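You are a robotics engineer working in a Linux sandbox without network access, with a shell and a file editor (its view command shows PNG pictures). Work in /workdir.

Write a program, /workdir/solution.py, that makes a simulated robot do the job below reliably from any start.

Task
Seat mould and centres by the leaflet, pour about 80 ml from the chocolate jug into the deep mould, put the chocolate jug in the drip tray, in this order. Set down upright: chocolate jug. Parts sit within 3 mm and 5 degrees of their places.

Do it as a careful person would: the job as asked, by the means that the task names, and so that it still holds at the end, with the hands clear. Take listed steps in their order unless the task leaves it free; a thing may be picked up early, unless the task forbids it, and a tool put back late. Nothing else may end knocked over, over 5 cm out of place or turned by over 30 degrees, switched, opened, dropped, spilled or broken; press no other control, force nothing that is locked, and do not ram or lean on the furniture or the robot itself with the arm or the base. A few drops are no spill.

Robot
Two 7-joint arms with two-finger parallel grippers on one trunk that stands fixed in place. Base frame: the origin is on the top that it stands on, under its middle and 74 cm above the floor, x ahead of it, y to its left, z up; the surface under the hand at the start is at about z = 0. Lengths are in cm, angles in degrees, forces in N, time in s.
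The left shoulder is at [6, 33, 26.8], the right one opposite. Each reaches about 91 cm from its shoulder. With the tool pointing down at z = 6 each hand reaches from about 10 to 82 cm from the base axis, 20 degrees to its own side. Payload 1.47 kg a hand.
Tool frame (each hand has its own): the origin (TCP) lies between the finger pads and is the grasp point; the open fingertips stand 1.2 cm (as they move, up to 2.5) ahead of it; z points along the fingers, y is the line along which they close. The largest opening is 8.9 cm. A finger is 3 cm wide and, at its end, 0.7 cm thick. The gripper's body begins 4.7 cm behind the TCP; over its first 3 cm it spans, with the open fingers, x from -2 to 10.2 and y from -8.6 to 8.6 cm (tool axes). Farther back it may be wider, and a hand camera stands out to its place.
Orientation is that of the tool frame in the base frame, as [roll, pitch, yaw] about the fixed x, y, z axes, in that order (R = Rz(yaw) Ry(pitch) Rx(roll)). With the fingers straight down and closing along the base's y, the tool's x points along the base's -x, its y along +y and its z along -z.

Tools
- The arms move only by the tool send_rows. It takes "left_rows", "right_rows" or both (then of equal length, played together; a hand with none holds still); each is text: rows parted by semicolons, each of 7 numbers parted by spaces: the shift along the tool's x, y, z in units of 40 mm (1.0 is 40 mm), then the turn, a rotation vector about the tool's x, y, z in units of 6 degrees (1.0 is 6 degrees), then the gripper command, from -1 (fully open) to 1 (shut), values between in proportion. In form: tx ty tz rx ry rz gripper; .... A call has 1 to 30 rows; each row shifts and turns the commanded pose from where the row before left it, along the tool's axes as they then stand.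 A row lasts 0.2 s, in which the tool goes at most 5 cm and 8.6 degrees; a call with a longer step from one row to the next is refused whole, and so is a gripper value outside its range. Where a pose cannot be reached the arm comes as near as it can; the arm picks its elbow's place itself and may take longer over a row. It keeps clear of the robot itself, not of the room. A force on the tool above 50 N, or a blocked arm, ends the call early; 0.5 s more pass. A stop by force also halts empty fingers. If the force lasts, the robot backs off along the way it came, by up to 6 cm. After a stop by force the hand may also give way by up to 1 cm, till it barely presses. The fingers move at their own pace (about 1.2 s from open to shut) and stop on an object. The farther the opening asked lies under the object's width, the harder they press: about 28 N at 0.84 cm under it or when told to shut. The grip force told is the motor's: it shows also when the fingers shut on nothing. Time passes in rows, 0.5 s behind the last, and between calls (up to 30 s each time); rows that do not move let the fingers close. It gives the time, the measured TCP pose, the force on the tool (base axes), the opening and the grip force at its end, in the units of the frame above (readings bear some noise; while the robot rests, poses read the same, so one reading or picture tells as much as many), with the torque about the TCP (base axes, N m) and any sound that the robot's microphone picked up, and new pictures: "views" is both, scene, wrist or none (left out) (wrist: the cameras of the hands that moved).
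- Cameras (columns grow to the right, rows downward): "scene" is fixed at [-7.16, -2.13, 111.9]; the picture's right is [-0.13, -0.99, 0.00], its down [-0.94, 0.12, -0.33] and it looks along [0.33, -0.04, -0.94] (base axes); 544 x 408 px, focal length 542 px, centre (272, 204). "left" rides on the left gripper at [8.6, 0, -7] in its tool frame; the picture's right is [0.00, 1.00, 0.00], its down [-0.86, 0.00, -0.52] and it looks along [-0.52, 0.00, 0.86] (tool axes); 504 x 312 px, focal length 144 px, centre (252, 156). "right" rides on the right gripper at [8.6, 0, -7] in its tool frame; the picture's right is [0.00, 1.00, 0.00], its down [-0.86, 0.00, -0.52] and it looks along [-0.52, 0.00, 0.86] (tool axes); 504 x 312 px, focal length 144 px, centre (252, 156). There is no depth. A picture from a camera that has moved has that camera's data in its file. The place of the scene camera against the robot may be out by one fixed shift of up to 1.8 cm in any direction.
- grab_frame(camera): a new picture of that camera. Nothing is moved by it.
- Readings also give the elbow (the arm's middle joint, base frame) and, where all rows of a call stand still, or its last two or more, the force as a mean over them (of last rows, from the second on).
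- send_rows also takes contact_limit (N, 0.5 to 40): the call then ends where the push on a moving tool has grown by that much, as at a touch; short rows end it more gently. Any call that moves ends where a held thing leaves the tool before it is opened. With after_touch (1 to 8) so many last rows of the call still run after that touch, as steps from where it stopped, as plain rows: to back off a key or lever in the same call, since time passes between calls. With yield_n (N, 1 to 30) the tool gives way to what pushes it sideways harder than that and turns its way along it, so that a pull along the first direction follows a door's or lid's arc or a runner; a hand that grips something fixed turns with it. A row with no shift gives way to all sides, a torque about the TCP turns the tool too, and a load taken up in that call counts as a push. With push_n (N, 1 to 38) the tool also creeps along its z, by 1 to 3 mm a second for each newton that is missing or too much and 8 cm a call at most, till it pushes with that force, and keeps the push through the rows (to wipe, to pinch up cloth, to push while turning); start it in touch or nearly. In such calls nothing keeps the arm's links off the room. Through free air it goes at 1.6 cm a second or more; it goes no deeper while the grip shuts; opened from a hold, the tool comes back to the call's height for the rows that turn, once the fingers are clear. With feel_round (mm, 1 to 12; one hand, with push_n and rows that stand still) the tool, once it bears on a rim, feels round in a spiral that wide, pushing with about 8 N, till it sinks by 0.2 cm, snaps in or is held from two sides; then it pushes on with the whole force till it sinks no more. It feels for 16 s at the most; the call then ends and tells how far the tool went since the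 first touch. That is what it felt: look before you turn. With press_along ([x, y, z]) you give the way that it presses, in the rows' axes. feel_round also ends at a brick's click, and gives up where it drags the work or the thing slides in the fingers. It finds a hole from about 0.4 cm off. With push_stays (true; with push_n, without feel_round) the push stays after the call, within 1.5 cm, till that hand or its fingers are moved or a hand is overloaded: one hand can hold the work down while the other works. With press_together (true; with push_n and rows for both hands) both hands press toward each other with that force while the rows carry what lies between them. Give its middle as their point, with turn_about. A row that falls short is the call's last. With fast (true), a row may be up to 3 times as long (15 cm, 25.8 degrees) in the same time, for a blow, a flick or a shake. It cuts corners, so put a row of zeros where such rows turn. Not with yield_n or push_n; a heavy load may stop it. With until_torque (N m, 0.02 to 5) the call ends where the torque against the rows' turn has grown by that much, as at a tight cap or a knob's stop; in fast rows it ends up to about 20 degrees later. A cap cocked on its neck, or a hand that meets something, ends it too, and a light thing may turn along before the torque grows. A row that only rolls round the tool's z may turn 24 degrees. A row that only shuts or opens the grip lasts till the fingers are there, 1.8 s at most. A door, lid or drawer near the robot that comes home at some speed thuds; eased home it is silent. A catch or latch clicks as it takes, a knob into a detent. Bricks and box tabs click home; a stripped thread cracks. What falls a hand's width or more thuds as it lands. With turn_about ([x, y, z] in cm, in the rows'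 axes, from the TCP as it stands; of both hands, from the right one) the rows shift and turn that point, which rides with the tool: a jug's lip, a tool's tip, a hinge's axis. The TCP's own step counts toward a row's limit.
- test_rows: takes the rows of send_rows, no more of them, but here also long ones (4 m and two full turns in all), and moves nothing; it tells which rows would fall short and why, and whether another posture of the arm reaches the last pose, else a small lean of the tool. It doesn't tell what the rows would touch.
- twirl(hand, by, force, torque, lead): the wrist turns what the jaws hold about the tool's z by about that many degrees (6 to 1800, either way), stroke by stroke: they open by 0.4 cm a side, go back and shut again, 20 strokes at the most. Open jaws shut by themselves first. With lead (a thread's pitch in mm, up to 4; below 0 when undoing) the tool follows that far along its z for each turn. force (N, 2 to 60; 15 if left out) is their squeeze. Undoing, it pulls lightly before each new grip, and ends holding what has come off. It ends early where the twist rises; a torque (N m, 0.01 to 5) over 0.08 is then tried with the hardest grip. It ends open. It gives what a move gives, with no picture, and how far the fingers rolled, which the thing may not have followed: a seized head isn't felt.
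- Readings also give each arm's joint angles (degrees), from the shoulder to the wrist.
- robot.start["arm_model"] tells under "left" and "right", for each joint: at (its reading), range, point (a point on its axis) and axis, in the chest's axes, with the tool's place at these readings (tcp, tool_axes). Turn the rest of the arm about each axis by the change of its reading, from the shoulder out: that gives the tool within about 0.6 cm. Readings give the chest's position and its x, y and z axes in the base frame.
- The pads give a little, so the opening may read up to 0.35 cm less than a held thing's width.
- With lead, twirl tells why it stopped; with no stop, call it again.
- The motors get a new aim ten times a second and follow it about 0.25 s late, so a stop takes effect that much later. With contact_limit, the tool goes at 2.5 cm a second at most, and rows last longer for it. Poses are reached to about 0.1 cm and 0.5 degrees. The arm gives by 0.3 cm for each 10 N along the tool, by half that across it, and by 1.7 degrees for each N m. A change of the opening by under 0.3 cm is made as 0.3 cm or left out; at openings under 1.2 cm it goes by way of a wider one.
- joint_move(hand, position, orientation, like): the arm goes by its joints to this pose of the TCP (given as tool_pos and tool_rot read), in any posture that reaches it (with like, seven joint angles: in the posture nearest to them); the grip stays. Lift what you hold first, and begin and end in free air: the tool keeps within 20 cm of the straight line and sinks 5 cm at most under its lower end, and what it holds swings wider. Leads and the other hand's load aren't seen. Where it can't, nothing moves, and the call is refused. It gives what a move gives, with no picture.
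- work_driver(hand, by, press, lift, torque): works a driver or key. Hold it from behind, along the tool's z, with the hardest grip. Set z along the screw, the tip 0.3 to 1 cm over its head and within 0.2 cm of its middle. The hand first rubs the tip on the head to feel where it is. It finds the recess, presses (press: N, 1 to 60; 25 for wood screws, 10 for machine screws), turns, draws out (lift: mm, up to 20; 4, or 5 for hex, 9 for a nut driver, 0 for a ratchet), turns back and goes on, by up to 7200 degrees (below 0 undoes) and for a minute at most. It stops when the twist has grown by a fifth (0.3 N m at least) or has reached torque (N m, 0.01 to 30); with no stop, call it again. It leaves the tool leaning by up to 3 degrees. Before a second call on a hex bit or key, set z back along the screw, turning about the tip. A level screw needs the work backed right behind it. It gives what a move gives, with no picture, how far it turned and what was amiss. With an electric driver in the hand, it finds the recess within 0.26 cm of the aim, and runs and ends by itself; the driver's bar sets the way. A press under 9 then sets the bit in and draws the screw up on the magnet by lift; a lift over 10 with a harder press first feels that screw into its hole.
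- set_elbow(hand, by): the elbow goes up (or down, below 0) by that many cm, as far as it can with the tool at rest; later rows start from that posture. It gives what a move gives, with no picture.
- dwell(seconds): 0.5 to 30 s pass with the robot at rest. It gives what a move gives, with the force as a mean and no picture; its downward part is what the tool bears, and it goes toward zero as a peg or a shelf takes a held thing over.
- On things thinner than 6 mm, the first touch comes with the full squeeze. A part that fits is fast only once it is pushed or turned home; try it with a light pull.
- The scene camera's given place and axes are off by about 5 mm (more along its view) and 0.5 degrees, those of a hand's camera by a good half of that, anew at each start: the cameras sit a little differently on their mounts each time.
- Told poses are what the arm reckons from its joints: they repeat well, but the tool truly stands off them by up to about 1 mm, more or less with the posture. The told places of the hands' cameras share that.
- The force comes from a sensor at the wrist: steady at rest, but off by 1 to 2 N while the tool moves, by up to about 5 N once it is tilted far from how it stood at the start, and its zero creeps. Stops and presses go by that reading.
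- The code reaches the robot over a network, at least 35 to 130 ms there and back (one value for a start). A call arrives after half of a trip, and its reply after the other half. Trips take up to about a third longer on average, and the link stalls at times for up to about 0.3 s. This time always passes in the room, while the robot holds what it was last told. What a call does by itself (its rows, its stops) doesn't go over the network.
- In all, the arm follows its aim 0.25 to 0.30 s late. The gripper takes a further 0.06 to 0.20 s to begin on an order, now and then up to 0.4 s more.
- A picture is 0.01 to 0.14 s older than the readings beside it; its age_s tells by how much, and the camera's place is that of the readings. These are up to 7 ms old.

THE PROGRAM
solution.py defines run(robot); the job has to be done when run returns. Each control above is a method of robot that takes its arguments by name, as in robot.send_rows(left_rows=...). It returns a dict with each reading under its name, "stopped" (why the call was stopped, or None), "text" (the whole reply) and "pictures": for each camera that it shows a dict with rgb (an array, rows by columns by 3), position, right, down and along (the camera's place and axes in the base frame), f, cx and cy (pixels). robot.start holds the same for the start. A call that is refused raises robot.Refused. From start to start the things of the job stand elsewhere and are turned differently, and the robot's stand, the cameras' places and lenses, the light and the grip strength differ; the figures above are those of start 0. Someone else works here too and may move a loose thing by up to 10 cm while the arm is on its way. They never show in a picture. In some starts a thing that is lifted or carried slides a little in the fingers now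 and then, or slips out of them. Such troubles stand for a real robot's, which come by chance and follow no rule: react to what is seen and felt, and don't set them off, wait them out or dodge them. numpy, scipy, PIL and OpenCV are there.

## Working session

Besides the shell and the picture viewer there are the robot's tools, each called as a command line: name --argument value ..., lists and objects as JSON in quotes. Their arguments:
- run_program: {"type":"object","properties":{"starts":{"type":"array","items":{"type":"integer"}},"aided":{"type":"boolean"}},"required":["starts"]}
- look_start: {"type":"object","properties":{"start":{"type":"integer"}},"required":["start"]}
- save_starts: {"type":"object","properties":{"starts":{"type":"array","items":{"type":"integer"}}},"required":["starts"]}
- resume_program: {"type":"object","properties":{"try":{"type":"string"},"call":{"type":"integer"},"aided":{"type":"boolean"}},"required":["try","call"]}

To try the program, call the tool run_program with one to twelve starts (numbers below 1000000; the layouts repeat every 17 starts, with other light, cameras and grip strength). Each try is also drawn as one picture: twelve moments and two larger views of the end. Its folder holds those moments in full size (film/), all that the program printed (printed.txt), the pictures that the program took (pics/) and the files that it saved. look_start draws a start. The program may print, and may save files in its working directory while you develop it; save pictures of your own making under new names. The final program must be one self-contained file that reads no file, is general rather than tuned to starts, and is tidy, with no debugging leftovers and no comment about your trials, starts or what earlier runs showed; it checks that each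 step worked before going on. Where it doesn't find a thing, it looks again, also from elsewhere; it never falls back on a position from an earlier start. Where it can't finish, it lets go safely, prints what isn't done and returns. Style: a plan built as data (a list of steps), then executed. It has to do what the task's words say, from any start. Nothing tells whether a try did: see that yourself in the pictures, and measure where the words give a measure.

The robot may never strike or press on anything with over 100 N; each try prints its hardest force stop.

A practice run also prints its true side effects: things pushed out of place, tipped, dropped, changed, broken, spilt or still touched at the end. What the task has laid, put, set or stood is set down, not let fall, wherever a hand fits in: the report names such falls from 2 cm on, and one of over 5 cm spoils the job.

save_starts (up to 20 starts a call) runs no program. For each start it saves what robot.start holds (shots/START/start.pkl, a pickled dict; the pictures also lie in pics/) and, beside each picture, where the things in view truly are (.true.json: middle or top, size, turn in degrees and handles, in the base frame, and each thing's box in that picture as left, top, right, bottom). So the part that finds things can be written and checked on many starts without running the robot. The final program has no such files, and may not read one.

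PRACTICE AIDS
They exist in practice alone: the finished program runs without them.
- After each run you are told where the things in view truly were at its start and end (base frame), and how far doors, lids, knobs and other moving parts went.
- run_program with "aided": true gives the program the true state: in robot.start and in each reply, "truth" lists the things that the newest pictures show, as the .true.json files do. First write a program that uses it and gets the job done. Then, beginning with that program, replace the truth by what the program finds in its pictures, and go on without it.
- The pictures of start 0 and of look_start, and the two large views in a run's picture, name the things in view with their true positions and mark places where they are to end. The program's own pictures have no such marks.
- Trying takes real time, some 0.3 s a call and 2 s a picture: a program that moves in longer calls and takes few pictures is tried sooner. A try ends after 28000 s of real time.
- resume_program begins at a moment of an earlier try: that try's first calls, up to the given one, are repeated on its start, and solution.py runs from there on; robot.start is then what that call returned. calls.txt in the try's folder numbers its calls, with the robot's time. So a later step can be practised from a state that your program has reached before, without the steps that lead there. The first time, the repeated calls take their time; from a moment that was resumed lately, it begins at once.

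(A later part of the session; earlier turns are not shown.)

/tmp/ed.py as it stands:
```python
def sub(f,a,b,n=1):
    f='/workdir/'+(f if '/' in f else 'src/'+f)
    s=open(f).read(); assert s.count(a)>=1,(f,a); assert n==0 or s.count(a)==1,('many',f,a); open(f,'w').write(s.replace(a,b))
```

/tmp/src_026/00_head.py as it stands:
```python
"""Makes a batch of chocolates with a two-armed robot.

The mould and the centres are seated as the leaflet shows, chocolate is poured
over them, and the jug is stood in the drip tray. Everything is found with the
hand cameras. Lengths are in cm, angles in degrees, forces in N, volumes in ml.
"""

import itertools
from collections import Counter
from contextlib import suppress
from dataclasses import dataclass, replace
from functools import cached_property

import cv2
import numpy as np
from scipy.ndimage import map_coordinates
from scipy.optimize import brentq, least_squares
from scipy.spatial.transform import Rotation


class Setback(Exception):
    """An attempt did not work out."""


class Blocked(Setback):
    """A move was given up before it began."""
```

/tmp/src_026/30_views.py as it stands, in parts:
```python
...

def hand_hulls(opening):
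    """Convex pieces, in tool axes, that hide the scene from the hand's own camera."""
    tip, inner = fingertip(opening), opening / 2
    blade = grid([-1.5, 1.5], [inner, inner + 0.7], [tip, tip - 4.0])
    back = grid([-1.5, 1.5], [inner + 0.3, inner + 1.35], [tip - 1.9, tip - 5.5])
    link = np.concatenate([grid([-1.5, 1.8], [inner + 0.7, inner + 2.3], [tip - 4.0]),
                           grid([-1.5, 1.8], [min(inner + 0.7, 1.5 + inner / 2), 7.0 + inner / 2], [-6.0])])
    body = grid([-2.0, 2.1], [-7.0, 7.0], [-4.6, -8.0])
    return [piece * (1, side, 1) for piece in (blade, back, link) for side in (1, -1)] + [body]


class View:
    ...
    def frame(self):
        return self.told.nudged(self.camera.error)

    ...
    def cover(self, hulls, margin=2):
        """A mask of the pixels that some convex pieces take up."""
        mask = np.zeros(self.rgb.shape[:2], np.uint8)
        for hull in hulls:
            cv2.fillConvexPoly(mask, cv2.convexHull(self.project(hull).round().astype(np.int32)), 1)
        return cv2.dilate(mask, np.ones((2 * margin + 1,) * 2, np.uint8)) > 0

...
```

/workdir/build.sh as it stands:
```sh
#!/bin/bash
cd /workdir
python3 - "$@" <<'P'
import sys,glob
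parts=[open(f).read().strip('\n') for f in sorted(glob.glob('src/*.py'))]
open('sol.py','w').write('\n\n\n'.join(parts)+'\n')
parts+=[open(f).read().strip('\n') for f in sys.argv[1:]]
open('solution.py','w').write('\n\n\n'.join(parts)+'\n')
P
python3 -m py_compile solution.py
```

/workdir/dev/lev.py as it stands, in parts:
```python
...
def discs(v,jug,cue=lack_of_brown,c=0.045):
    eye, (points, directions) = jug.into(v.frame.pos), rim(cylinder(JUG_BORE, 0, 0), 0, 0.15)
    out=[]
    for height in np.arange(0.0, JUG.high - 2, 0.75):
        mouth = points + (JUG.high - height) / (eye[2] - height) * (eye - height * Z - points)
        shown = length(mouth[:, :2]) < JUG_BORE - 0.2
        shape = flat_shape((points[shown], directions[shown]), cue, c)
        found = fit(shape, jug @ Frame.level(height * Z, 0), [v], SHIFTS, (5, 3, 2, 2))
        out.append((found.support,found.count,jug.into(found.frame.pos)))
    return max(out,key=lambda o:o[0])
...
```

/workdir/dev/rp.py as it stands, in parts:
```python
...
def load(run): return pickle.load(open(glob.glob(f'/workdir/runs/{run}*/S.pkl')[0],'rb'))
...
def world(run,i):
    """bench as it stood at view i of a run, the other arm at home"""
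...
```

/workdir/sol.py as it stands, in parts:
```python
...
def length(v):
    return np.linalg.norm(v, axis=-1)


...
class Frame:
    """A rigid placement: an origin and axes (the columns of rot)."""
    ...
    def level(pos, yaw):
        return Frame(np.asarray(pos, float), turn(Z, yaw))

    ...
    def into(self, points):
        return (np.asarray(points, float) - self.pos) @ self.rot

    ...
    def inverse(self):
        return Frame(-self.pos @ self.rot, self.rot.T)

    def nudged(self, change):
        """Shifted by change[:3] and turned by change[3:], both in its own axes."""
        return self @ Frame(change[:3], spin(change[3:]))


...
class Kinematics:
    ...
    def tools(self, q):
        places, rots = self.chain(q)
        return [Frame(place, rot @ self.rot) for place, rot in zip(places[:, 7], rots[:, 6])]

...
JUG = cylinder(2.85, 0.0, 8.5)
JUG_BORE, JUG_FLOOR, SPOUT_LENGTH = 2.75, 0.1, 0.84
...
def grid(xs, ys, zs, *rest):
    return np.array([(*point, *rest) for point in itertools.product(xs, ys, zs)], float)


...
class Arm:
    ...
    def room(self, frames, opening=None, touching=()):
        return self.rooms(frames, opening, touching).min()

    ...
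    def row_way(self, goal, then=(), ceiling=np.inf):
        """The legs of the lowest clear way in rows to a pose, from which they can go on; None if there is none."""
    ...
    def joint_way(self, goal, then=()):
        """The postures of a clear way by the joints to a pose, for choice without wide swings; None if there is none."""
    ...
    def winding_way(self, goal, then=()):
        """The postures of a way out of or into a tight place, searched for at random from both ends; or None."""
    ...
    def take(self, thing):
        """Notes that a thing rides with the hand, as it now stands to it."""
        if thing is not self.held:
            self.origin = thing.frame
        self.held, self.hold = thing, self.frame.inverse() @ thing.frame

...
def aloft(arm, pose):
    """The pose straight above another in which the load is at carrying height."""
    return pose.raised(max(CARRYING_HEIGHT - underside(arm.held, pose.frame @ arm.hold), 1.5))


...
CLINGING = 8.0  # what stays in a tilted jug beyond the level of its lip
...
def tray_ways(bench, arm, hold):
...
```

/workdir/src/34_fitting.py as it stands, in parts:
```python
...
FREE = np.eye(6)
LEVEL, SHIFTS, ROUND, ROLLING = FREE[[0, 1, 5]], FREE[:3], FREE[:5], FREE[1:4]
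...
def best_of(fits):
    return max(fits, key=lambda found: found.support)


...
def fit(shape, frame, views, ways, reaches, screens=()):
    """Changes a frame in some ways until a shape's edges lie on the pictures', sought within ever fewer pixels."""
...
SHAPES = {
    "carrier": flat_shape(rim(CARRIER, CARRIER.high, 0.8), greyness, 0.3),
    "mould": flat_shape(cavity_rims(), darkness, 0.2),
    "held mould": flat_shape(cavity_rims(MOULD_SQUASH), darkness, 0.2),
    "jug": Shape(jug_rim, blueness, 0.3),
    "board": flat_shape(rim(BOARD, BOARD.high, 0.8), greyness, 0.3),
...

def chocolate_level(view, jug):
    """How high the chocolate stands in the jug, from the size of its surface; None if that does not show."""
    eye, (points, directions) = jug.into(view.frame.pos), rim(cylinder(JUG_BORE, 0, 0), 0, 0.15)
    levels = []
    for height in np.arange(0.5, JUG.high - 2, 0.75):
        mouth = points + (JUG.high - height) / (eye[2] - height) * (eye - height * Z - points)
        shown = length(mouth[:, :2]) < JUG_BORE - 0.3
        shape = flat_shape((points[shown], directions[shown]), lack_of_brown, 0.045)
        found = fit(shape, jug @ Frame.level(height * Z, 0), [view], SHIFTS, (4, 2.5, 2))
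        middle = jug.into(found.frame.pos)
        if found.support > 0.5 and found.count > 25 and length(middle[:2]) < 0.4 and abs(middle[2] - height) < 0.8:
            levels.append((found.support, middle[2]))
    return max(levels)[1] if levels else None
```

```bash
cd /workdir
awk '/STEP pour/{p=1} p' runs/029_start213/log.txt | cut -c1-200 | grep -v "chocolate_level\|tilt_keeping\| look " | head -150
```

```text
 511.6 STEP pour 80 ml into the mould (call 331)
 513.4   #332 joint l [25.34 -8.3  18.73] h79 p10 q[105, 8, -40, 115, 0, 67, 144] o2.69 g0.1 F[0.0, -0.2, -0.8]   
 517.0   #333 joint l [ 25.89 -31.38  30.15] h-73 p25 q[70, 20, 4, 87, -3, 47, 2] o2.69 g0.0 F[-0.1, -0.1, -0.9]   
 518.0   #334 joint l [ 25.33 -30.05  12.74] h-73 p10 q[69, 35, 5, 88, -4, 47, 2] o2.69 g0.1 F[-0.3, 1.0, -0.6]   
 518.0     fit tray [90] s1.00/80 [ 27.61 -37.33   0.  ] y124.2 t0.0 moved[0.11 0.07 0.  ] true [ 27.6 -37.3   0.4] y-56.0 tNone d[ 0.01 -0.03]
 519.5   #336 joint l [ 25.86 -31.31  30.39] h-73 p25 q[68, 20, 6, 88, -4, 47, 3] o2.69 g0.0 F[-0.2, -0.3, -0.4]   
 521.1   #337 joint l [ 23.44 -14.83  28.71] h-70 p25 q[68, -11, 2, 128, 0, 38, 0] o2.69 g0.1 F[-0.1, -0.2, -0.6]   
 522.1   #338 joint l [ 23.03 -13.68  15.47] h-70 p10 q[67, 4, 3, 128, 0, 38, 0] o2.69 g0.0 F[0.1, -0.2, -1.0]   
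 522.1     fit jug [91] s0.96/160 [ 25.86 -20.55   0.  ] y177.9 t0.0 moved[ 0.36 -0.05  0.  ] true [ 27.6 -20.6   4.3] y-1.0 t0 d[-1.74  0.05]
 522.1     fit jug [91] s0.96/160 [ 25.85 -20.55   0.  ] y177.9 t0.0 moved[-0.01  0.    0.  ] true [ 27.6 -20.6   4.3] y-1.0 t0 d[-1.75  0.05]
 522.1     oriented [ 25.85 -20.55   0.  ] -180 true [ 27.6 -20.6   4.3] y-1.0 t0 d[-1.75  0.05]
 527.4   #340 send_ l [ 23.04 -13.65  15.49] h-70 p10 q o8.87 g0.0 F[0.0, 0.0, -0.8]   grip<grip_jug<take_jug
 530.8   #341 joint l [ 25.82 -20.54  15.57] h-180 p45 q[36, 47, 30, 73, 17, 87, -122] o8.87 g0.0 F[0.6, -0.1, -0.6]   
 531.7   #342 joint l [ 25.81 -20.53  13.51] h-180 p45 q[38, 48, 26, 74, 19, 86, -125] o8.87 g0.1 F[0.3, 0.0, -0.8]   
 531.7     fit jug [92] s0.96/160 [ 25.88 -20.59   0.  ] y-179.7 t0.0 moved[ 0.03 -0.05  0.  ] true [ 27.6 -20.6   4.3] y-1.0 t0 d[-1.72  0.01]
 536.1   #344 send_ l [ 25.98 -20.54   6.53] h180 p45 q o8.87 g0.0 F[0.3, -0.2, -0.5]   play<feel<grip_jug
 536.1     fit jug [93] s0.90/144 [ 25.91 -20.58   0.  ] y-179.7 t0.0 moved[0.03 0.01 0.  ] true [ 27.6 -20.6   4.3] y-1.0 t0 d[-1.69  0.02]
 537.4   #346 send_ l [ 25.87 -20.56   6.53] h-180 p45 q o8.87 g0.1 F[0.4, -0.3, -0.4]   play<feel<grip_jug
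 539.5   #347 send_ l [ 25.87 -20.57   6.53] h-179 p45 q o5.58 g27.9 F[0.3, -0.1, -0.5]   grip<grip_jug<take_jug
 539.5     fit jug [94] s0.85/50 [ 25.91 -20.61  -0.  ] y-179.7 t0.0 moved[ 0.   -0.03 -0.  ] true [ 27.6 -20.6   4.3] y-1.0 t0 d[-1.69 -0.01]
 541.4   #349 send_ l [ 25.93 -20.59  10.73] h-180 p45 q o5.58 g27.9 F[0.2, 0.0, -2.5]   play<follow<line
 545.9     TRUTH chocolate jug [ 27.6 -20.6   8.4] 0 -> [ 25.  -22.2   4.3] 0
 545.9   #350 joint l [ 24.68 -23.4   18.59] h-154 p47 q[29, 42, 38, 83, 23, 74, -96] o2.86 g1.4 F[0.7, -0.9, 1.7] stopped (left hand): the held thing left the tool  
 545.9 SETBACK the left arm did not get through: stopped (left hand): the held thing left the tool; the commanded pose is now the measured one
 545.9   REFUSED send_rows was refused: row 1 steps farther than a row can; n None 0 0
 547.3   #352 joint l [ 25.89 -20.68  11.23] h-180 p45 q[37, 50, 29, 74, 17, 83, -125] o0.0 g18.4 F[-0.4, 0.0, 8.4]   
 549.7   #353 send_ l [ 25.91 -20.64  11.23] h-180 p45 q o8.84 g0.0 F[0.2, -0.1, -0.7]   grip<let_go<recover
 550.9   #354 send_ l [ 25.87 -20.55  11.73] h-180 p45 q o8.84 g0.0 F[0.1, -0.2, -0.9]   play<follow<line
 553.4   #355 joint l [ 25.66 -25.48  15.  ] h-126 p27 q[52, 25, 15, 104, 27, 42, -80] o8.84 g0.1 F[0.1, -0.2, -0.7]   
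 555.9   #356 joint l [ 25.47 -30.39  12.62] h-73 p10 q[76, 36, -3, 86, 3, 48, -2] o8.84 g0.0 F[-0.1, 0.2, -0.8]   
 555.9     fit tray [95] s1.00/80 [ 27.61 -37.36   0.  ] y124.3 t0.0 moved[ 0.   -0.02  0.  ] true [ 27.6 -37.3   0.4] y-56.0 tNone d[ 0.01 -0.06]
 557.9   #358 joint l [ 23.35 -13.98  15.47] h-70 p10 q[69, 5, 1, 127, 0, 38, 0] o8.84 g0.1 F[-0.1, -0.2, -0.7]   
 557.9     fit jug [96] s0.92/160 [ 23.17 -22.44   0.  ] y-175.4 t0.0 moved[ 0.07 -0.06  0.  ] true [ 25.  -22.2   4.3] y5.0 t0 d[-1.83 -0.24]
 557.9     fit jug [96] s0.91/160 [ 23.17 -22.44   0.  ] y-175.4 t0.0 moved[-0. -0.  0.] true [ 25.  -22.2   4.3] y5.0 t0 d[-1.83 -0.24]
 557.9     oriented [ 23.17 -22.44   0.  ] -175 true [ 25.  -22.2   4.3] y5.0 t0 d[-1.83 -0.24]
 564.9   #360 joint l [ 23.17 -22.45  15.5 ] h-175 p35 q[41, 39, 28, 82, 16, 75, -116] o8.84 g0.0 F[0.1, -0.3, -0.5]   
 565.8   #361 joint l [ 23.27 -22.45  13.51] h-175 p35 q[46, 39, 20, 83, 20, 74, -120] o8.84 g0.1 F[-0.2, -0.4, -0.9]   
 565.8     fit jug [97] s0.97/160 [ 23.27 -22.41   0.  ] y-175.4 t0.0 moved[0.1  0.03 0.  ] true [ 25.  -22.2   4.3] y5.0 t0 d[-1.73 -0.21]
 570.3   #363 send_ l [ 23.13 -22.43   6.4 ] h-176 p35 q o8.84 g0.0 F[0.0, -0.3, -0.5]   play<feel<grip_jug
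 570.3     fit jug [98] s0.76/119 [ 23.3  -22.41   0.  ] y-175.4 t0.0 moved[0.03 0.   0.  ] true [ 25.  -22.2   4.3] y5.0 t0 d[-1.7  -0.21]
 571.6   #365 send_ l [ 23.35 -22.42   6.56] h-175 p35 q o8.84 g0.0 F[-0.2, -0.5, -0.6]   play<feel<grip_jug
 573.7   #366 send_ l [ 23.35 -22.42   6.56] h-175 p35 q o5.58 g27.6 F[0.1, -0.2, -0.3]   grip<grip_jug<take_jug
 573.7     fit jug [99] s0.96/50 [ 23.29 -22.47   0.  ] y-175.4 t0.0 moved[-0.01 -0.07 -0.  ] true [ 25.  -22.3   4.3] y5.0 t0 d[-1.71 -0.17]
 575.6   #368 send_ l [ 23.26 -22.43  10.7 ] h-175 p35 q o5.58 g27.4 F[-0.1, -0.1, -2.4]   play<follow<line
 578.8   #369 send_ l [ 23.32 -22.39  15.  ] h-175 p35 q o5.58 g27.3 F[0.1, -0.1, -2.6]   play<follow<<lambda>
 585.4   #370 send_ l [24.12 -5.73 15.03] h-60 p35 q o5.58 g27.5 F[-0.5, -0.1, -2.6]   play<follow<<lambda>
 589.5   #371 send_ l [24.56  3.51 15.05] h8 p35 q o5.58 g28.0 F[-0.5, -0.1, -2.9]   play<follow<<lambda>
 591.4   #372 send_ l [24.54  3.66 10.74] h8 p35 q o5.58 g27.8 F[-0.3, -0.2, -2.5]   play<follow<<lambda>
 593.9   #373 dwell l [24.54  3.65 10.76] h8 p35 q o5.58 g27.9 F[-0.4, -0.2, -2.7]   
 593.9     fit jug [100] s0.83/51 [24.57  3.59  4.16] y7.7 t0.3 moved[-0.02 -0.08 -0.04] true [23.   3.4  8.4] y-172.0 t0 d[1.57 0.19]
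 593.9     gauge 94.53383150485125
 593.9     fit mould [102] s0.96/111 [28.03  4.16  0.55] y168.8 t0.0 moved[-0.03 -0.01  0.  ] true [28.1  4.2  1.5] y-11.0 t0 d[-0.07 -0.04]
 593.9     fit carrier [103] s0.93/66 [28.14  4.11  0.  ] y168.5 t0.0 moved[-0.06 -0.04  0.  ] true [28.2  4.2  0.7] y169.0 t0 d[-0.06 -0.09]
 595.7   #378 send_ l [24.45  3.58 10.8 ] h8 p35 q o5.58 g27.4 F[-0.5, -0.2, -2.7]   play<follow<line
 599.3   #379 send_ l [24.41  3.7  10.55] h7 p-17 q o5.58 g27.4 F[0.0, -0.3, -2.7]   play<follow<tip_jug
 605.1   #380 send_ l [25.72  3.77  8.31] h7 p-47 q o5.58 g27.6 F[0.1, -0.4, -2.1]   play<follow<tip_jug
 617.6   #381 dwell l [25.72  3.79  8.32] h7 p-47 q o5.58 g27.3 F[0.2, -0.2, -1.8]   
 620.0   #382 send_ l [24.37  3.67 10.56] h8 p-17 q o5.58 g26.8 F[-0.4, -0.1, -1.9]   play<follow<tip_jug
 622.5   #383 dwell l [24.36  3.65 10.55] h7 p-17 q o5.58 g27.1 F[0.1, -0.1, -1.7]   
 626.1   #384 send_ l [24.52  3.64 10.79] h8 p35 q o5.58 g27.2 F[-0.2, -0.2, -1.8]   play<follow<tip_jug
 628.7   #385 dwell l [24.52  3.64 10.79] h8 p35 q o5.58 g27.1 F[-0.3, -0.4, -1.6]   
 628.7     fit jug [104] s0.83/51 [24.56  3.61  4.21] y7.9 t0.1 moved[0.01 0.   0.02] true [23.   3.4  8.5] y-171.0 t0 d[1.56 0.21]
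 628.7     gauge 17.823917777183862
 628.7     fit carrier [106] s0.93/66 [28.13  4.1   0.  ] y168.5 t0.0 moved[-0.02 -0.01  0.  ] true [28.2  4.2  0.7] y169.0 t0 d[-0.07 -0.1 ]
 630.2   #389 send_ l [24.41  3.68 10.76] h7 p35 q o5.58 g27.0 F[0.0, -0.4, -2.0]   play<follow<line
 634.8   #390 send_ l [25.31  3.65  8.68] h7 p-40 q o5.58 g26.9 F[0.2, 0.0, -1.9]   play<follow<tip_jug
 637.0   #391 send_ l [25.77  3.85  8.68] h8 p-48 q o5.58 g27.0 F[0.7, -0.2, -1.7]   play<follow<tip_jug
 649.6   #392 dwell l [25.77  3.85  8.69] h8 p-48 q o5.58 g27.4 F[0.5, -0.2, -1.7]   
 650.8   #393 send_ l [25.32  3.76  8.73] h7 p-40 q o5.58 g27.0 F[0.3, -0.3, -1.7]   play<follow<tip_jug
 653.3   #394 dwell l [25.33  3.76  8.73] h7 p-40 q o5.58 g26.6 F[0.3, 0.0, -1.7]   
 657.9   #395 send_ l [24.36  3.72 10.78] h8 p35 q o5.58 g26.9 F[-0.1, -0.4, -1.9]   play<follow<tip_jug
 660.5   #396 dwell l [24.38  3.71 10.79] h8 p35 q o5.58 g27.8 F[-0.2, -0.3, -1.6]   
 660.5     fit jug [107] s0.75/54 [24.43  3.66  4.19] y7.6 t0.4 moved[ 0.01  0.01 -0.02] true [22.8  3.5  8.5] y-172.0 t0 d[1.63 0.16]
 660.5     gauge 0.023755403779840395
 660.5 STEP stand the jug in the drip tray (call 398)
 666.6     TRUTH marzipan centre [26.6  8.1  1.9] 0 -> [27.   8.9  1.9] 2
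 666.6     TRUTH marzipan centre [21.4  5.5  1.9] 0 -> [21.3  6.   1.8] 1
 666.6     TRUTH marshmallow centre [25.9  4.7  1.9] 0 -> [25.8  5.4  1.6] 1
 666.6     TRUTH chocolate jug [22.8  3.5  8.5] 0 -> [23.1  5.4  6.8] 8
 666.6   #399 joint l [24.55  5.48  7.68] h7 p38 q[-76, 5, 152, 154, -58, 50, 126] o5.58 g27.4 F[-0.4, 0.3, -1.9] stopped (left hand): the force on the tool passed its limit at 61 N (the readings are 
 666.6 SETBACK the left arm did not get through: stopped (left hand): the force on the tool passed its limit at 61 N (the readings are from after the stop); the commanded pose is now the measured one
 668.4     TRUTH chocolate jug [23.1  5.4  6.8] 8 -> [23.2  5.1 10.8] 2
 668.4   #400 send_ l [24.65  5.22 11.66] h7 p38 q o5.58 g27.3 F[-0.4, -0.2, -1.8]   play<follow<line
 675.6     TRUTH chocolate jug [23.2  5.1 10.8] 2 -> [ 41.5 -14.4  18.4] 16
 675.6   #401 joint l [ 42.26 -16.09  19.08] h-66 p18 q[2, 29, 57, 106, -29, 42, 5] o5.58 g26.7 F[-0.2, -0.4, -1.7]   
 677.8     TRUTH chocolate jug [ 41.5 -14.4  18.4] 16 -> [ 29.8 -22.   10.8] 14
 677.8   #402 joint l [ 28.91 -23.44  11.75] h-126 p28 q[23, 43, 46, 94, 1, 52, -64] o5.58 g27.2 F[0.3, -0.2, -1.7]   
 679.6     TRUTH chocolate jug [ 29.8 -22.   10.8] 14 -> [ 24.9 -22.2   9.7] 1
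 679.6   #403 joint l [ 23.4  -22.38  10.83] h-175 p35 q[45, 42, 22, 85, 18, 71, -120] o5.58 g27.0 F[0.1, 0.0, -1.8]   
 684.0     TRUTH chocolate jug [ 24.9 -22.2   9.7] 1 -> [ 24.9 -22.3   4.9] 1
 684.0   #404 send_ l [ 23.31 -22.48   6.08] h-176 p35 q o5.58 g27.0 F[0.0, -0.1, -1.8]   play<feel<lower
 685.2   #405 send_ l [ 23.28 -22.44   6.3 ] h-176 p35 q o5.58 g27.4 F[0.2, -0.5, -1.7]   play<feel<recover
 686.6     TRUTH chocolate jug [ 24.8 -22.3   5.2] 1 -> [ 24.8 -22.5   4.3] 0
 686.6   #406 send_ l [ 23.31 -22.48   6.31] h-176 p35 q o8.87 g0.1 F[0.1, -0.5, -0.6]   grip<let_go<recover
 689.0   #407 send_ l [ 23.3  -22.47  13.41] h-175 p35 q o8.87 g0.0 F[0.2, -0.5, -0.7]   play<follow<line
 690.2   #408 joint l [ 23.36 -22.45  15.43] h-175 p35 q[46, 38, 20, 82, 20, 76, -119] o8.87 g0.1 F[0.0, -0.1, -0.7]   
 693.3   #409 joint l [ 21.09 -15.45  15.41] h-73 p10 q[70, 6, 2, 126, -1, 38, 0] o8.87 g0.1 F[-0.1, -0.2, -0.4]   
 693.3     fit jug [109] s0.97/160 [ 23.01 -22.64   0.  ] y-175.9 t0.0 moved[0.18 0.17 0.  ] true [ 24.8 -22.5   4.3] y5.0 t0 d[-1.79 -0.14]
 693.3     fit jug [109] s0.97/160 [ 23.01 -22.64   0.  ] y-175.9 t0.0 moved[0. 0. 0.] true [ 24.8 -22.5   4.3] y5.0 t0 d[-1.79 -0.14]
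 693.3     oriented [ 23.02 -22.65   0.  ] -177 true [ 24.8 -22.5   4.3] y5.0 t0 d[-1.78 -0.15]
 693.3     fit tray [109] s0.84/24 [ 27.47 -37.17   0.  ] y124.2 t0.0 moved[-0.14  0.19  0.  ] true [ 27.6 -37.3   0.6] y-56.0 t0 d[-0.13  0.13]
 696.2   #411 joint l [ 25.47 -30.39  12.59] h-73 p10 q[72, 36, 2, 86, -2, 48, 1] o8.87 g0.1 F[-0.1, -0.3, -0.6]   
 696.2     fit tray [110] s1.00/80 [ 27.63 -37.37   0.  ] y124.2 t0.0 moved[ 0.02 -0.01  0.  ] true [ 27.6 -37.3   0.4] y-56.0 tNone d[ 0.03 -0.07]
 698.9   #413 joint l [ 20.8  -15.66  15.4 ] h-73 p10 q[70, 6, 3, 126, -1, 38, 1] o8.87 g0.1 F[-0.2, -0.7, -0.6]   
 698.9     fit jug [111] s0.98/160 [ 23.01 -22.65   0.  ] y-176.4 t0.0 moved[-0.01 -0.    0.  ] true [ 24.8 -22.5   4.3] y5.0 t0 d[-1.79 -0.15]
 698.9     fit jug [111] s0.98/160 [ 23.01 -22.65   0.  ] y-176.4 t0.0 moved[-0. -0.  0.] true [ 24.8 -22.5   4.3] y5.0 t0 d[-1.79 -0.15]
 698.9     oriented [ 23.01 -22.65   0.  ] -177 true [ 24.8 -22.5   4.3] y5.0 t0 d[-1.79 -0.15]
 713.5   #415 joint l [48.05 32.9  37.01] h0 p10 q[7, -19, -6, 116, -2, 74, 2] o8.87 g0.0 F[-0.2, -0.5, -0.7]   
 716.4   #416 joint l [ 22.99 -22.86  13.52] h-147 p35 q[43, 28, 23, 104, 32, 51, -105] o8.87 g0.0 F[0.3, -0.2, -0.2]   
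 716.4     fit jug [112] s0.98/160 [ 23.09 -22.56   0.  ] y-177.1 t0.0 moved[0.08 0.08 0.  ] true [ 24.8 -22.5   4.3] y5.0 t0 d[-1.71 -0.06]
 721.6   #418 send_ l [ 23.04 -22.46   6.48] h-147 p35 q o8.87 g0.1 F[0.0, -0.5, -0.7]   play<feel<grip_jug
 721.6     fit jug [113] s0.81/128 [ 23.08 -22.6    0.  ] y-177.1 t0.0 moved[-0.   -0.04  0.  ] true [ 24.8 -22.5   4.3] y5.0 t0 d[-1.72 -0.1 ]
 722.9   #420 send_ l [ 23.11 -22.54   6.45] h-147 p35 q o8.87 g0.2 F[0.0, -0.5, -0.6]   play<feel<grip_jug
 725.1   #421 send_ l [ 23.11 -22.53   6.45] h-147 p35 q o5.61 g27.2 F[0.2, -0.1, -0.5]   grip<grip_jug<take_jug
 725.1     fit jug [114] s0.95/55 [ 23.11 -22.59   0.  ] y-177.1 t0.0 moved[ 0.03  0.01 -0.  ] true [ 24.8 -22.5   4.3] y4.0 t0 d[-1.69 -0.09]
 726.9   #423 send_ l [ 23.16 -22.58  10.71] h-147 p35 q o5.58 g26.9 F[0.2, -0.6, -2.2]   play<follow<line
 732.0   #424 send_ l [ 27.35 -38.18  10.61] h-73 p35 q o5.58 g26.8 F[-0.1, -0.6, -1.8]   play<follow<<lambda>
 733.8   #425 send_ l [ 27.45 -38.18   9.04] h-73 p36 q o5.58 g26.7 F[0.1, -0.6, -0.2] stopped in row 6 (left hand): TOUCH  play<feel<lower
 733.8 SETBACK the jug did not come to rest where it should
 738.5     TRUTH drip tray [ 27.7 -37.4   0.4] None -> [ 26.6 -35.1   0.4] None
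 738.5   #426 send_ l [ 23.09 -22.52  10.66] h-147 p35 q o5.58 g26.5 F[0.2, -0.4, -2.0]   play<follow<<lambda>
 740.4   #427 send_ l [ 23.08 -22.57   8.64] h-147 p35 q o5.58 g26.5 F[0.3, -0.9, -0.3] stopped in row 7 (left hand): TOUCH  play<feel<lower
 741.5   #428 send_ l [ 23.08 -22.57   8.64] h-147 p35 q o5.58 g26.8 F[0.1, -0.3, -0.2] stopped in row 2 (left hand): TOUCH  play<feel<recover
 742.8   #429 send_ l [ 23.07 -22.57   8.63] h-147 p35 q o8.87 g0.1 F[0.1, -0.7, -0.9]   grip<let_go<recover
 745.0   #430 send_ l [ 23.03 -22.53  14.66] h-147 p35 q o8.87 g0.0 F[0.3, -0.7, -0.7]   play<follow<line
 749.1   #431 joint l [48.08 32.93 37.03] h-0 p10 q[-2, -19, 2, 116, 0, 73, 0] o8.87 g0.1 F[-0.4, -0.7, -0.7]   
 751.3   #432 joint l [ 20.95 -15.71  15.33] h-73 p10 q[64, 6, 9, 125, -2, 38, 1] o8.87 g0.0 F[-0.1, -0.9, -0.7]   
 751.3     fit jug [115] s0.97/160 [ 22.57 -22.87   0.  ] y-174.7 t0.0 moved[-0.11  0.16  0.  ] true [ 24.4 -22.6   4.3] y6.0 t0 d[-1.83 -0.27]
 751.3     fit jug [115] s0.97/160 [ 22.57 -22.87   0.  ] y-174.7 t0.0 moved[-0. -0.  0.] true [ 24.4 -22.6   4.3] y6.0 t0 d[-1.83 -0.27]
 751.3     oriented [ 22.58 -22.87   0.  ] -175 true [ 24.4 -22.6   4.3] y6.0 t0 d[-1.82 -0.27]
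 751.3     fit tray [115] s0.28/28 [ 27.25 -36.21   0.  ] y123.2 t0.0 moved[-0.39  1.15  0.  ] true [ 26.6 -35.1   0.6] y-57.0 t0 d[ 0.65 -1.11]
 754.6   #434 joint l [ 25.5  -30.43  12.62] h-73 p10 q[71, 36, 2, 86, -2, 48, 1] o8.87 g0.0 F[-0.1, -0.7, -0.6]   
 754.6     fit tray [116] s1.00/80 [ 26.58 -35.16   0.  ] y123.0 t0.0 moved[ 0.15 -0.19  0.  ] true [ 26.6 -35.1   0.4] y-57.0 tNone d[-0.02 -0.06]
 757.6   #436 joint l [ 20.54 -15.98  15.42] h-73 p10 q[69, 6, 4, 125, -1, 38, 1] o8.87 g0.2 F[-0.3, -0.8, -0.7]   
 757.6     fit jug [117] s0.98/160 [ 22.59 -22.84   0.  ] y-174.3 t0.0 moved[0.41 0.03 0.  ] true [ 24.4 -22.6   4.3] y6.0 t0 d[-1.81 -0.24]
 757.6     fit jug [117] s0.98/160 [ 22.59 -22.84   0.  ] y-174.3 t0.0 moved[-0. -0.  0.] true [ 24.4 -22.6   4.3] y6.0 t0 d[-1.81 -0.24]
 757.6     oriented [ 22.59 -22.84   0.  ] -174 true [ 24.4 -22.6   4.3] y6.0 t0 d[-1.81 -0.24]
 768.4   #438 joint l [ 22.67 -22.93  15.48] h-174 p45 q[38, 44, 30, 78, 22, 80, -118] o8.87 g0.1 F[0.1, -0.9, -0.7]   
 769.5   #439 joint l [ 22.61 -22.87  13.48] h-174 p45 q[41, 45, 26, 79, 24, 79, -120] o8.87 g0.0 F[0.2, -0.8, -0.8]   
 769.5     fit jug [118] s0.98/160 [ 22.69 -22.84   0.  ] y-174.2 t0.0 moved[0.1 0.  0. ] true [ 24.4 -22.6   4.3] y6.0 t0 d[-1.71 -0.24]
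 774.0   #441 send_ l [ 22.72 -22.89   6.58] h-174 p45 q o8.87 g0.1 F[-0.1, -0.7, -0.5]   play<feel<grip_jug
 774.0     fit jug [119] s0.94/144 [ 22.69 -22.87   0.  ] y-174.2 t0.0 moved[-0.   -0.02  0.  ] true [ 24.4 -22.6   4.3] y6.0 t0 d[-1.71 -0.27]
 775.2   #443 send_ l [ 22.71 -22.92   6.5 ] h-174 p45 q o8.87 g0.1 F[0.2, -0.8, -0.8]   play<feel<grip_jug
 777.4   #444 send_ l [ 22.71 -22.92   6.49] h-174 p45 q o5.58 g28.0 F[0.0, -0.7, -0.8]   grip<grip_jug<take_jug
 777.4     fit jug [120] s0.90/56 [ 22.68 -22.95  -0.  ] y-174.2 t0.0 moved[-0.01 -0.09 -0.  ] true [ 24.4 -22.7   4.3] y6.0 t0 d[-1.72 -0.25]
 779.2   #446 send_ l [ 22.74 -22.91  10.62] h-174 p45 q o5.58 g27.9 F[0.1, -1.0, -2.0]   play<follow<line
 781.9   #447 joint l [ 24.77 -29.46  14.92] h-124 p45 q[44, 31, 25, 102, 48, 35, -98] o5.58 g27.9 F[0.1, -0.9, -1.6]   
 784.8   #448 joint l [ 26.85 -36.09  10.7 ] h-73 p45 q[75, 40, 2, 103, 22, -8, -20] o5.58 g27.4 F[-0.2, -0.8, -2.3]   
 788.6   #449 send_ l [ 26.82 -36.01   6.89] h-73 p45 q o5.58 g27.0 F[-0.1, -0.7, 0.2] stopped in row 16 (left hand): TOUCH  play<feel<lower
 790.0   #450 send_ l [ 26.82 -36.01   6.88] h-73 p45 q o8.87 g0.0 F[0.0, -0.9, -0.5]   grip<let_go<set_down
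```

```bash
cd /workdir && ./py - <<'E'
from rp import *
b,arm,s=world('029_start213',108)
print(s['q'], arm.pose)
arm.take(b['jug']); arm.asked=0.0; arm.origin=Frame.level([23.29,-22.47,0],-175.4)
ways=sorted(tray_ways(b,arm,arm.hold),key=lambda w:w[0])
for w in ways[:4]: print(w[0],w[2].pos,w[2].heading)
pose=ways[0][2]
print('row',arm.row_way(aloft(arm,pose),[pose]))
W=arm.joint_way(aloft(arm,pose),[pose]); print(W)
if W is None: W=arm.winding_way(aloft(arm,pose),[pose]); print('wind',W)
q=arm.posture
for p in W:
    for f in arm.model.tools(np.linspace(q,p,9)): print('   ',f.pos,round((f@arm.hold).tilt), round(arm.room([f]),1))
    q=p; print()
print(arm.model.low,arm.model.high)
E
grep -n "joint_move" runs/029_start213/calls.txt | sed -n 1,3p; ls runs/029_start213/pics | tail -3
```

```text
[-80.4  13.3 154.6 155.3 -58.2  48.9 126.8] Pose(pos=array([24.37,  3.69, 10.79]), heading=7.598999944038226, pitch=34.53382474223464)
0.0062957917707871965 [ 27.86 -38.14   7.  ] -72.90653691388104
0.13637946374840923 [ 27.44 -38.16   7.  ] 257.09346308611896
0.28882447252568494 [ 27.06 -37.96   7.  ] 227.09346308611896
0.5049742110518394 [ 27.57 -37.18   7.  ] -72.90653691388104
row None
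[array([-80.4,  -1.7, 154.6, 155.3, -58.2,  48.9, 126.8]), array([ 67.9 ,  28.33,   5.37,  89.89, -11.26,  12.38,   8.  ]), array([ 67.9 ,  43.33,   5.37,  89.89, -11.26,  12.38,   8.  ])]
    [24.37  3.69 10.79] 0 1.3
    [24.46  4.22  9.95] 2 0.4
    [24.55  4.78  9.13] 3 -0.4
    [24.65  5.36  8.33] 5 -0.8
    [24.75  5.97  7.55] 7 -0.7
    [24.86  6.6   6.79] 9 -0.7
    [24.97  7.26  6.06] 11 -1.0
    [25.08  7.94  5.34] 13 -1.7
    [25.2   8.64  4.65] 15 -2.5

    [25.2   8.64  4.65] 15 -2.5
    [24.77 -0.34  9.05] 8 0.0
    [24.14 -8.27 14.35] 9 6.7
    [ 24.02 -14.93  19.47] 14 5.2
    [ 24.78 -20.56  23.42] 18 5.5
    [ 26.27 -25.6   25.72] 20 7.3
    [ 27.94 -30.34  26.77] 17 6.4
    [ 29.01 -34.98  27.81] 13 6.9
    [ 28.47 -39.63  30.55] 15 6.7

    [ 28.47 -39.63  30.55] 15 6.7
    [ 28.5  -39.71  28.07] 13 7.2
    [ 28.5  -39.71  25.59] 11 7.2
    [ 28.47 -39.63  23.11] 9 7.3
    [ 28.41 -39.49  20.63] 7 7.3
    [ 28.32 -39.26  18.16] 6 7.2
    [ 28.19 -38.96  15.7 ] 4 7.2
    [ 28.04 -38.59  13.25] 2 5.2
    [ 27.86 -38.14  10.82] 0 2.9

[-175. -116. -175.   -3. -175.  -95. -175.] [175. 118. 175. 181. 175. 178. 175.]
3:3 4.0 s joint_move
4:4 7.5 s joint_move
5:5 8.4 s joint_move
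494_left.png
503_left.json
503_left.png
```

```bash
cd /workdir && cat dev/ed.py && cat src/32_finding.py | sed -n 1,140p
```

```text
def sub(f,a,b,n=1):
    f='/workdir/'+(f if '/' in f else 'src/'+f)
    s=open(f).read(); assert s.count(a)>=1,(f,a); assert n==0 or s.count(a)==1,('many',f,a); open(f,'w').write(s.replace(a,b))
# ---------------------------------------------------------------- finding things

WHITE_HUE = np.array([-0.46, -0.70])


def ramp(value, zero, one):
    return np.clip((value - zero) / (one - zero), 0, 1)


def paleness(colours):
    """0 for the table's hue and 1 for white, whatever the shade."""
    logs = np.log(np.maximum(colours, 0.02))
    return (logs[..., :2] - logs[..., 1:]) @ WHITE_HUE / (WHITE_HUE @ WHITE_HUE)


def tint(colours):
    """0 for the table, for white and for any blend of the two; above that toward green, below toward pink."""
    return 1 - colours @ (0.735, 0.0, 0.265) / colours[..., 1]


def not_table(colours):
    return ramp(paleness(colours), 0.25, 0.55)


def pale(colours):
    return ramp(paleness(colours), 0.4, 0.7) * ramp(colours[..., 1], 0.45, 0.75)


def dark(colours):
    return np.maximum(ramp(paleness(colours), 0.12, 0.3) * ramp(colours[..., 1], 0.8, 0.55),
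                      ramp(colours[..., 1], 0.4, 0.25))


def pink(colours):
    colours = smoothed(colours)
    return ramp(tint(colours), -0.07, -0.14) * ramp(paleness(colours), 0.3, 0.5) * ramp(colours[..., 0], 0.25, 0.4)


def green(colours):
    colours = smoothed(colours)
    return ramp(tint(colours), 0.14, 0.22) * ramp(colours[..., 1], 0.25, 0.4)


def tan(colours):
    colours = smoothed(colours)
    return (np.interp(tint(colours), [0.015, 0.05, 0.14, 0.2], [0, 1, 1, 0]) * ramp(colours[..., 1], 0.35, 0.55)
            * np.interp(paleness(colours), [0.1, 0.25, 0.65, 0.85], [0, 1, 1, 0]))


def smoothed(image):
    return cv2.GaussianBlur(image, (0, 0), 0.7)


LOOKS = {"marzipan": green, "marshmallow": pink, "biscuit": tan}


class Chart:
    """A plan view of a rectangle of the table, or of another plane, made from pictures."""

    def __init__(self, views, low=(-12, -72), high=(108, 72), step=0.5, plane=ORIGIN):
        self.views, self.step, self.plane = views, step, plane
        self.points = np.stack(np.meshgrid(*(np.arange(a, b, step) for a, b in zip(low, high)), [0.0],
                                           indexing="ij"), -1)[:, :, 0]

    @staticmethod
    def around(views, point, reach, step):
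        return Chart(views, point[:2] - reach, point[:2] + reach, step)

    def layer(self, looks, height):
        """How well the plane at a height has some looks: the median over the views, nan where none shows it."""
        layers = []
        for view in self.views:
            pixels = view.project(self.plane.out(self.points + height * Z)).astype(np.float32)
            image = np.where(view.unhidden, view.filtered(looks), np.nan).astype(np.float32)
            layers.append(cv2.remap(image, pixels, None, cv2.INTER_LINEAR, borderValue=np.nan))
        ordered = np.sort(layers, 0)
        count = np.isfinite(ordered).sum(0)[None]
        return sum(np.take_along_axis(ordered, i, 0)[0] for i in (np.maximum(count - 1, 0) // 2, count // 2)) / 2

    def table(self):
        """The table, as far as the chart goes."""
        plain = cv2.erode((self.layer(not_table, 0.0) < 0.3).astype(np.uint8), np.ones((5, 5), np.uint8))
        patches = cv2.findContours(plain, cv2.RETR_EXTERNAL, cv2.CHAIN_APPROX_SIMPLE)[0]
        largest = max(map(cv2.contourArea, patches))
        columns, rows = np.concatenate([p for p in patches if cv2.contourArea(p) > largest / 4])[:, 0].T
        middle, size, yaw = cv2.minAreaRect(self.points[rows, columns, :2].astype(np.float32))
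        return Thing("table", Frame.level([*middle, 0], yaw), (Prism(*np.add(size, 4 * self.step), -1.0, 0.0),))

    def walls(self, table):
        """A wall behind each edge of the table beyond which no floor shows."""
        layer, top = self.layer(pale, 0.0), table.parts[0]
        for side, half in enumerate([top.long / 2, top.wide / 2] * 2):
            wall = Thing("wall", table.frame @ Frame.level((half + 1.2) * toward(90 * side), 90 * side), (WALL,))
            out, along, _ = np.moveaxis(wall.frame.into(self.points), -1, 0)
            strip = layer[(out > 1) & (out < 10) & (abs(along) < 35) & np.isfinite(layer)]
            if len(strip) > 200 and strip.mean() > 0.85 and toward(wall.frame.yaw)[0] > -0.5:
                yield wall

    def match(self, layer, stencil, reach, yaws, allowed=True):
        """The level frame at which a stencil (weights over points in its own axes) fits a layer best, and how well."""
        span = np.arange(-round(reach / self.step), round(reach / self.step) + 1) * self.step
        points = grid(span, span, [0.0]).reshape(len(span), len(span), 3)
        filled = np.nan_to_num(layer, nan=0.4).astype(np.float32)
        best = -np.inf, None
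        for yaw in yaws:
            scores = cv2.filter2D(filled, -1, stencil(points @ turn(Z, yaw)), borderType=cv2.BORDER_REPLICATE)
            scores = np.where(allowed, scores, -np.inf)
            spot = np.unravel_index(scores.argmax(), scores.shape)
            if scores[spot] > best[0]:
                best = scores[spot], Frame.level(self.points[spot], yaw)
        return best[1], best[0]

    def centres(self, allowed=True, height=2.0):
        """The kind and the place of every blob that could be a centre, the clearest of each kind first."""
        free = np.broadcast_to(allowed, self.points.shape[:2])
        for kind, looks in LOOKS.items():
            layer = np.nan_to_num(self.layer(looks, height)).astype(np.float32)
            peaks = cv2.GaussianBlur(layer, (0, 0), 0.7 / self.step)
            while (peaks * free).max() > 0.35:
                place = self.points.reshape(-1, 3)[(peaks * free).argmax()]
                reach = length(self.points - place)
                if layer[(reach > 2.0) & (reach < 3.0)].mean() < 0.35:
                    yield kind, np.average(self.points, (0, 1), layer * (reach < 1.7)) + height * Z
                free = free & (reach > 2.1 + 0.8 * (layer > 0.3))


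def share(mask):
    return mask / max(mask.sum(), 1)


def flat_distance(parts, points):
    return np.min([replace(part, low=-99.0, high=99.0).distance(points) for part in parts], 0)


def patch_stencil(*parts, rim=1.5):
    """Counts a shape, above all its edge, for and the ring round it against."""
    def stencil(points):
        gap = flat_distance(parts, points)
        inside = (share(gap < -0.2) + share((gap < -0.2) & (gap > -rim))) / 2
        return inside - share((gap > 0.3) & (gap < rim + 0.3))
```

```bash
cd /workdir && cp -r src /tmp/src_029 && ./py - <<'E'
from ed import sub
# views
sub('30_views.py','''def hand_hulls(opening):
    """Convex pieces, in tool axes, that hide the scene from the hand's own camera."""''','''HAND_BODY = grid([-2.0, 2.1], [-7.0, 7.0], [-4.6, -8.0])


def hand_hulls(opening):
    """Convex pieces, in tool axes, that hide the scene from the hand's own camera."""''')
sub('30_views.py','''    body = grid([-2.0, 2.1], [-7.0, 7.0], [-4.6, -8.0])
    return [piece * (1, side, 1) for piece in (blade, back, link) for side in (1, -1)] + [body]''','''    return [piece * (1, side, 1) for piece in (blade, back, link) for side in (1, -1)] + [HAND_BODY]''')
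sub('30_views.py','''    @staticmethod
    def sample(''','''    def past_fingers(self):
        """The view for a thing between the fingers, which they cannot hide."""
        view = copy(self)
        view.unhidden = ~self.cover([self.tool.out(HAND_BODY)])
        return view

    @staticmethod
    def sample(''')
sub('00_head.py','from dataclasses','from copy import copy\nfrom dataclasses')
sub('34_fitting.py','''def chocolate_level(view, jug):''','''def slid_jug(view, jug):
    """The fit of a jug in the hand that is about at a frame, or has slid down from there."""
    found = fit(SHAPES["jug"], jug, [view], SHIFTS, (5, 3, 2))
    if found.support > 0.7:
        return found
    return best_of(fit(SHAPES["jug"], jug.nudged(-slide * FREE[2]), [view], SHIFTS, (7, 4, 3, 2))
                   for slide in np.arange(0, 4.1, 0.5))


def chocolate_level(view, jug):''')
sub('34_fitting.py','''    for height in np.arange(0.5, JUG.high - 2, 0.75):''','''    for height in np.arange(0.3, JUG.high - 2, 0.75):''')
sub('34_fitting.py','''shown = length(mouth[:, :2]) < JUG_BORE - 0.3''','''shown = length(mouth[:, :2]) < JUG_BORE - 0.2''')
sub('34_fitting.py','''[view], SHIFTS, (4, 2.5, 2))
        middle = jug.into(found.frame.pos)
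        if found.support > 0.5 and found.count > 25 and length(middle[:2]) < 0.4 and abs(middle[2] - height) < 0.8:''','''[view], SHIFTS, (5, 3, 2, 2))
        middle = jug.into(found.frame.pos)
        if found.support > 0.5 and found.count > 25 and length(middle[:2]) < 0.8 and abs(middle[2] - height) < 1.0:''')
E
./build.sh; cat > /tmp/t.py <<'E'
from rp import *
import json,time
from PIL import Image
def jugof(s): return Frame(*[x for x in s['things'] if x[0]=='jug'][0][1:])
for d in sorted(glob.glob('/workdir/runs/029_*')+glob.glob('/workdir/runs/03[234]_*')+glob.glob('/workdir/runs/02[678]_*')):
    if not os.path.exists(d+'/S.pkl'): continue
    out=[]
    for i,s in enumerate(load(os.path.basename(d))):
        if s['tag'].startswith('measure_hold') and 5.3<s['opening']<5.9:
            v=view(s).past_fingers(); j=jugof(s); F=slid_jug(v,j); lv=chocolate_level(v,F.frame)
            out.append(f"{i}:s{F.support:.2f} d{length(F.frame.pos-j.pos):.2f} L{lv and round(lv,2)}")
    print(os.path.basename(d),' | '.join(out))
S=load('029_start212'); s=S[120]; hold=view(s).tool.inverse()@jugof(s)
for f in glob.glob('/workdir/runs/03[01]_start212/pics/*right.png'):
    J=json.load(open(f[:-3]+'json')); t=dict(s); t['rgb']=np.array(Image.open(f).convert('RGB'))
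    v=view(t).past_fingers(); t0=time.time(); F=slid_jug(v,jugof(s)); print(F.support,F.count,jugof(s).into(F.frame.pos),time.time()-t0)
E
./py /tmp/t.py
```

```text
026_start204 124:s0.85 d0.09 LNone
026_start205 112:s0.93 d0.11 L4.13 | 113:s0.86 d0.11 L4.03 | 116:s0.86 d0.04 L0.7
026_start206 
027_start206 
027_start207 
027_start209 
027_start212 101:s0.91 d0.07 L4.25 | 106:s0.94 d0.16 L4.2 | 107:s0.90 d0.13 L4.18 | 111:s0.92 d0.03 L1.33 | 114:s0.92 d0.04 L1.01 | 122:s0.58 d0.13 L0.28 | 126:s0.84 d0.20 LNone | 130:s0.87 d0.18 L0.44 | 131:s0.92 d0.13 L0.49 | 133:s0.83 d0.18 L0.45
029_start207 130:s0.92 d0.05 L4.1 | 131:s0.89 d0.14 L4.13 | 135:s0.85 d0.10 L1.71
029_start208 95:s0.96 d0.05 L4.03 | 96:s0.86 d0.05 L4.21 | 100:s0.85 d0.05 L1.58 | 103:s0.86 d0.05 L0.61
029_start209 98:s0.97 d0.04 L4.26 | 99:s0.95 d0.10 L4.24 | 103:s0.93 d0.03 L1.3 | 106:s0.92 d0.04 L0.61
029_start210 115:s0.74 d0.12 LNone | 128:s0.76 d0.15 LNone | 132:s0.97 d0.09 L4.2 | 133:s0.94 d0.07 L4.19 | 137:s0.94 d0.08 L1.51 | 140:s0.93 d0.06 L0.71
029_start211 101:s0.94 d0.18 L4.16 | 102:s0.89 d0.17 L4.25 | 106:s0.91 d0.04 L1.87 | 109:s0.91 d0.03 L0.98
029_start212 105:s0.95 d0.06 L4.23 | 106:s0.93 d0.05 L4.14 | 110:s0.91 d0.03 L0.93 | 116:s0.98 d0.08 L1.6 | 120:s0.95 d0.08 L1.38
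029_start213 94:s0.94 d0.08 L4.17 | 99:s0.91 d0.06 L4.18 | 100:s0.89 d0.08 L4.02 | 104:s0.90 d0.04 L0.86 | 107:s0.84 d0.03 L0.17 | 114:s0.95 d0.03 L1.28 | 120:s0.95 d0.12 L1.21
029_start214 112:s0.94 d0.11 L4.21 | 113:s0.91 d0.07 L4.25 | 117:s0.94 d0.03 L1.89 | 120:s0.93 d0.06 L1.15 | 123:s0.90 d0.05 L1.24 | 126:s0.92 d0.03 L1.17 | 129:s0.91 d0.04 L1.25 | 136:s0.94 d0.07 L0.57 | 137:s0.95 d0.08 L0.69
032_start212 4:s0.95 d0.06 L4.02 | 5:s0.89 d0.05 L4.2 | 7:s0.91 d0.05 L2.12 | 9:s0.91 d0.02 L2.18 | 11:s0.92 d0.07 L0.92 | 13:s0.91 d0.01 L1.32 | 15:s0.74 d0.26 L0.83
033_start212 4:s0.95 d0.09 LNone | 5:s0.93 d0.09 L4.15 | 6:s0.93 d0.01 L4.13 | 7:s0.93 d0.06 L4.15 | 8:s0.80 d0.56 L2.04 | 9:s0.80 d0.07 L1.74 | 10:s0.80 d0.07 L1.35 | 11:s0.77 d0.09 L1.3 | 12:s0.80 d0.03 L0.72 | 13:s0.79 d0.03 L0.36
034_start209 4:s0.96 d0.05 L4.01 | 5:s0.92 d0.03 L4.35 | 6:s0.91 d0.05 L4.33 | 7:s0.93 d0.03 L1.37 | 8:s0.93 d0.05 L1.68 | 9:s0.93 d0.04 L0.8 | 10:s0.92 d0.05 L1.31 | 11:s0.90 d0.04 LNone | 12:s0.91 d0.01 L0.54
0.7744207762595419 160 [ 0.8   0.03 -3.09] 0.2883329391479492
0.8654394513357719 160 [ 0.8   0.03 -3.05] 0.23263788223266602
```

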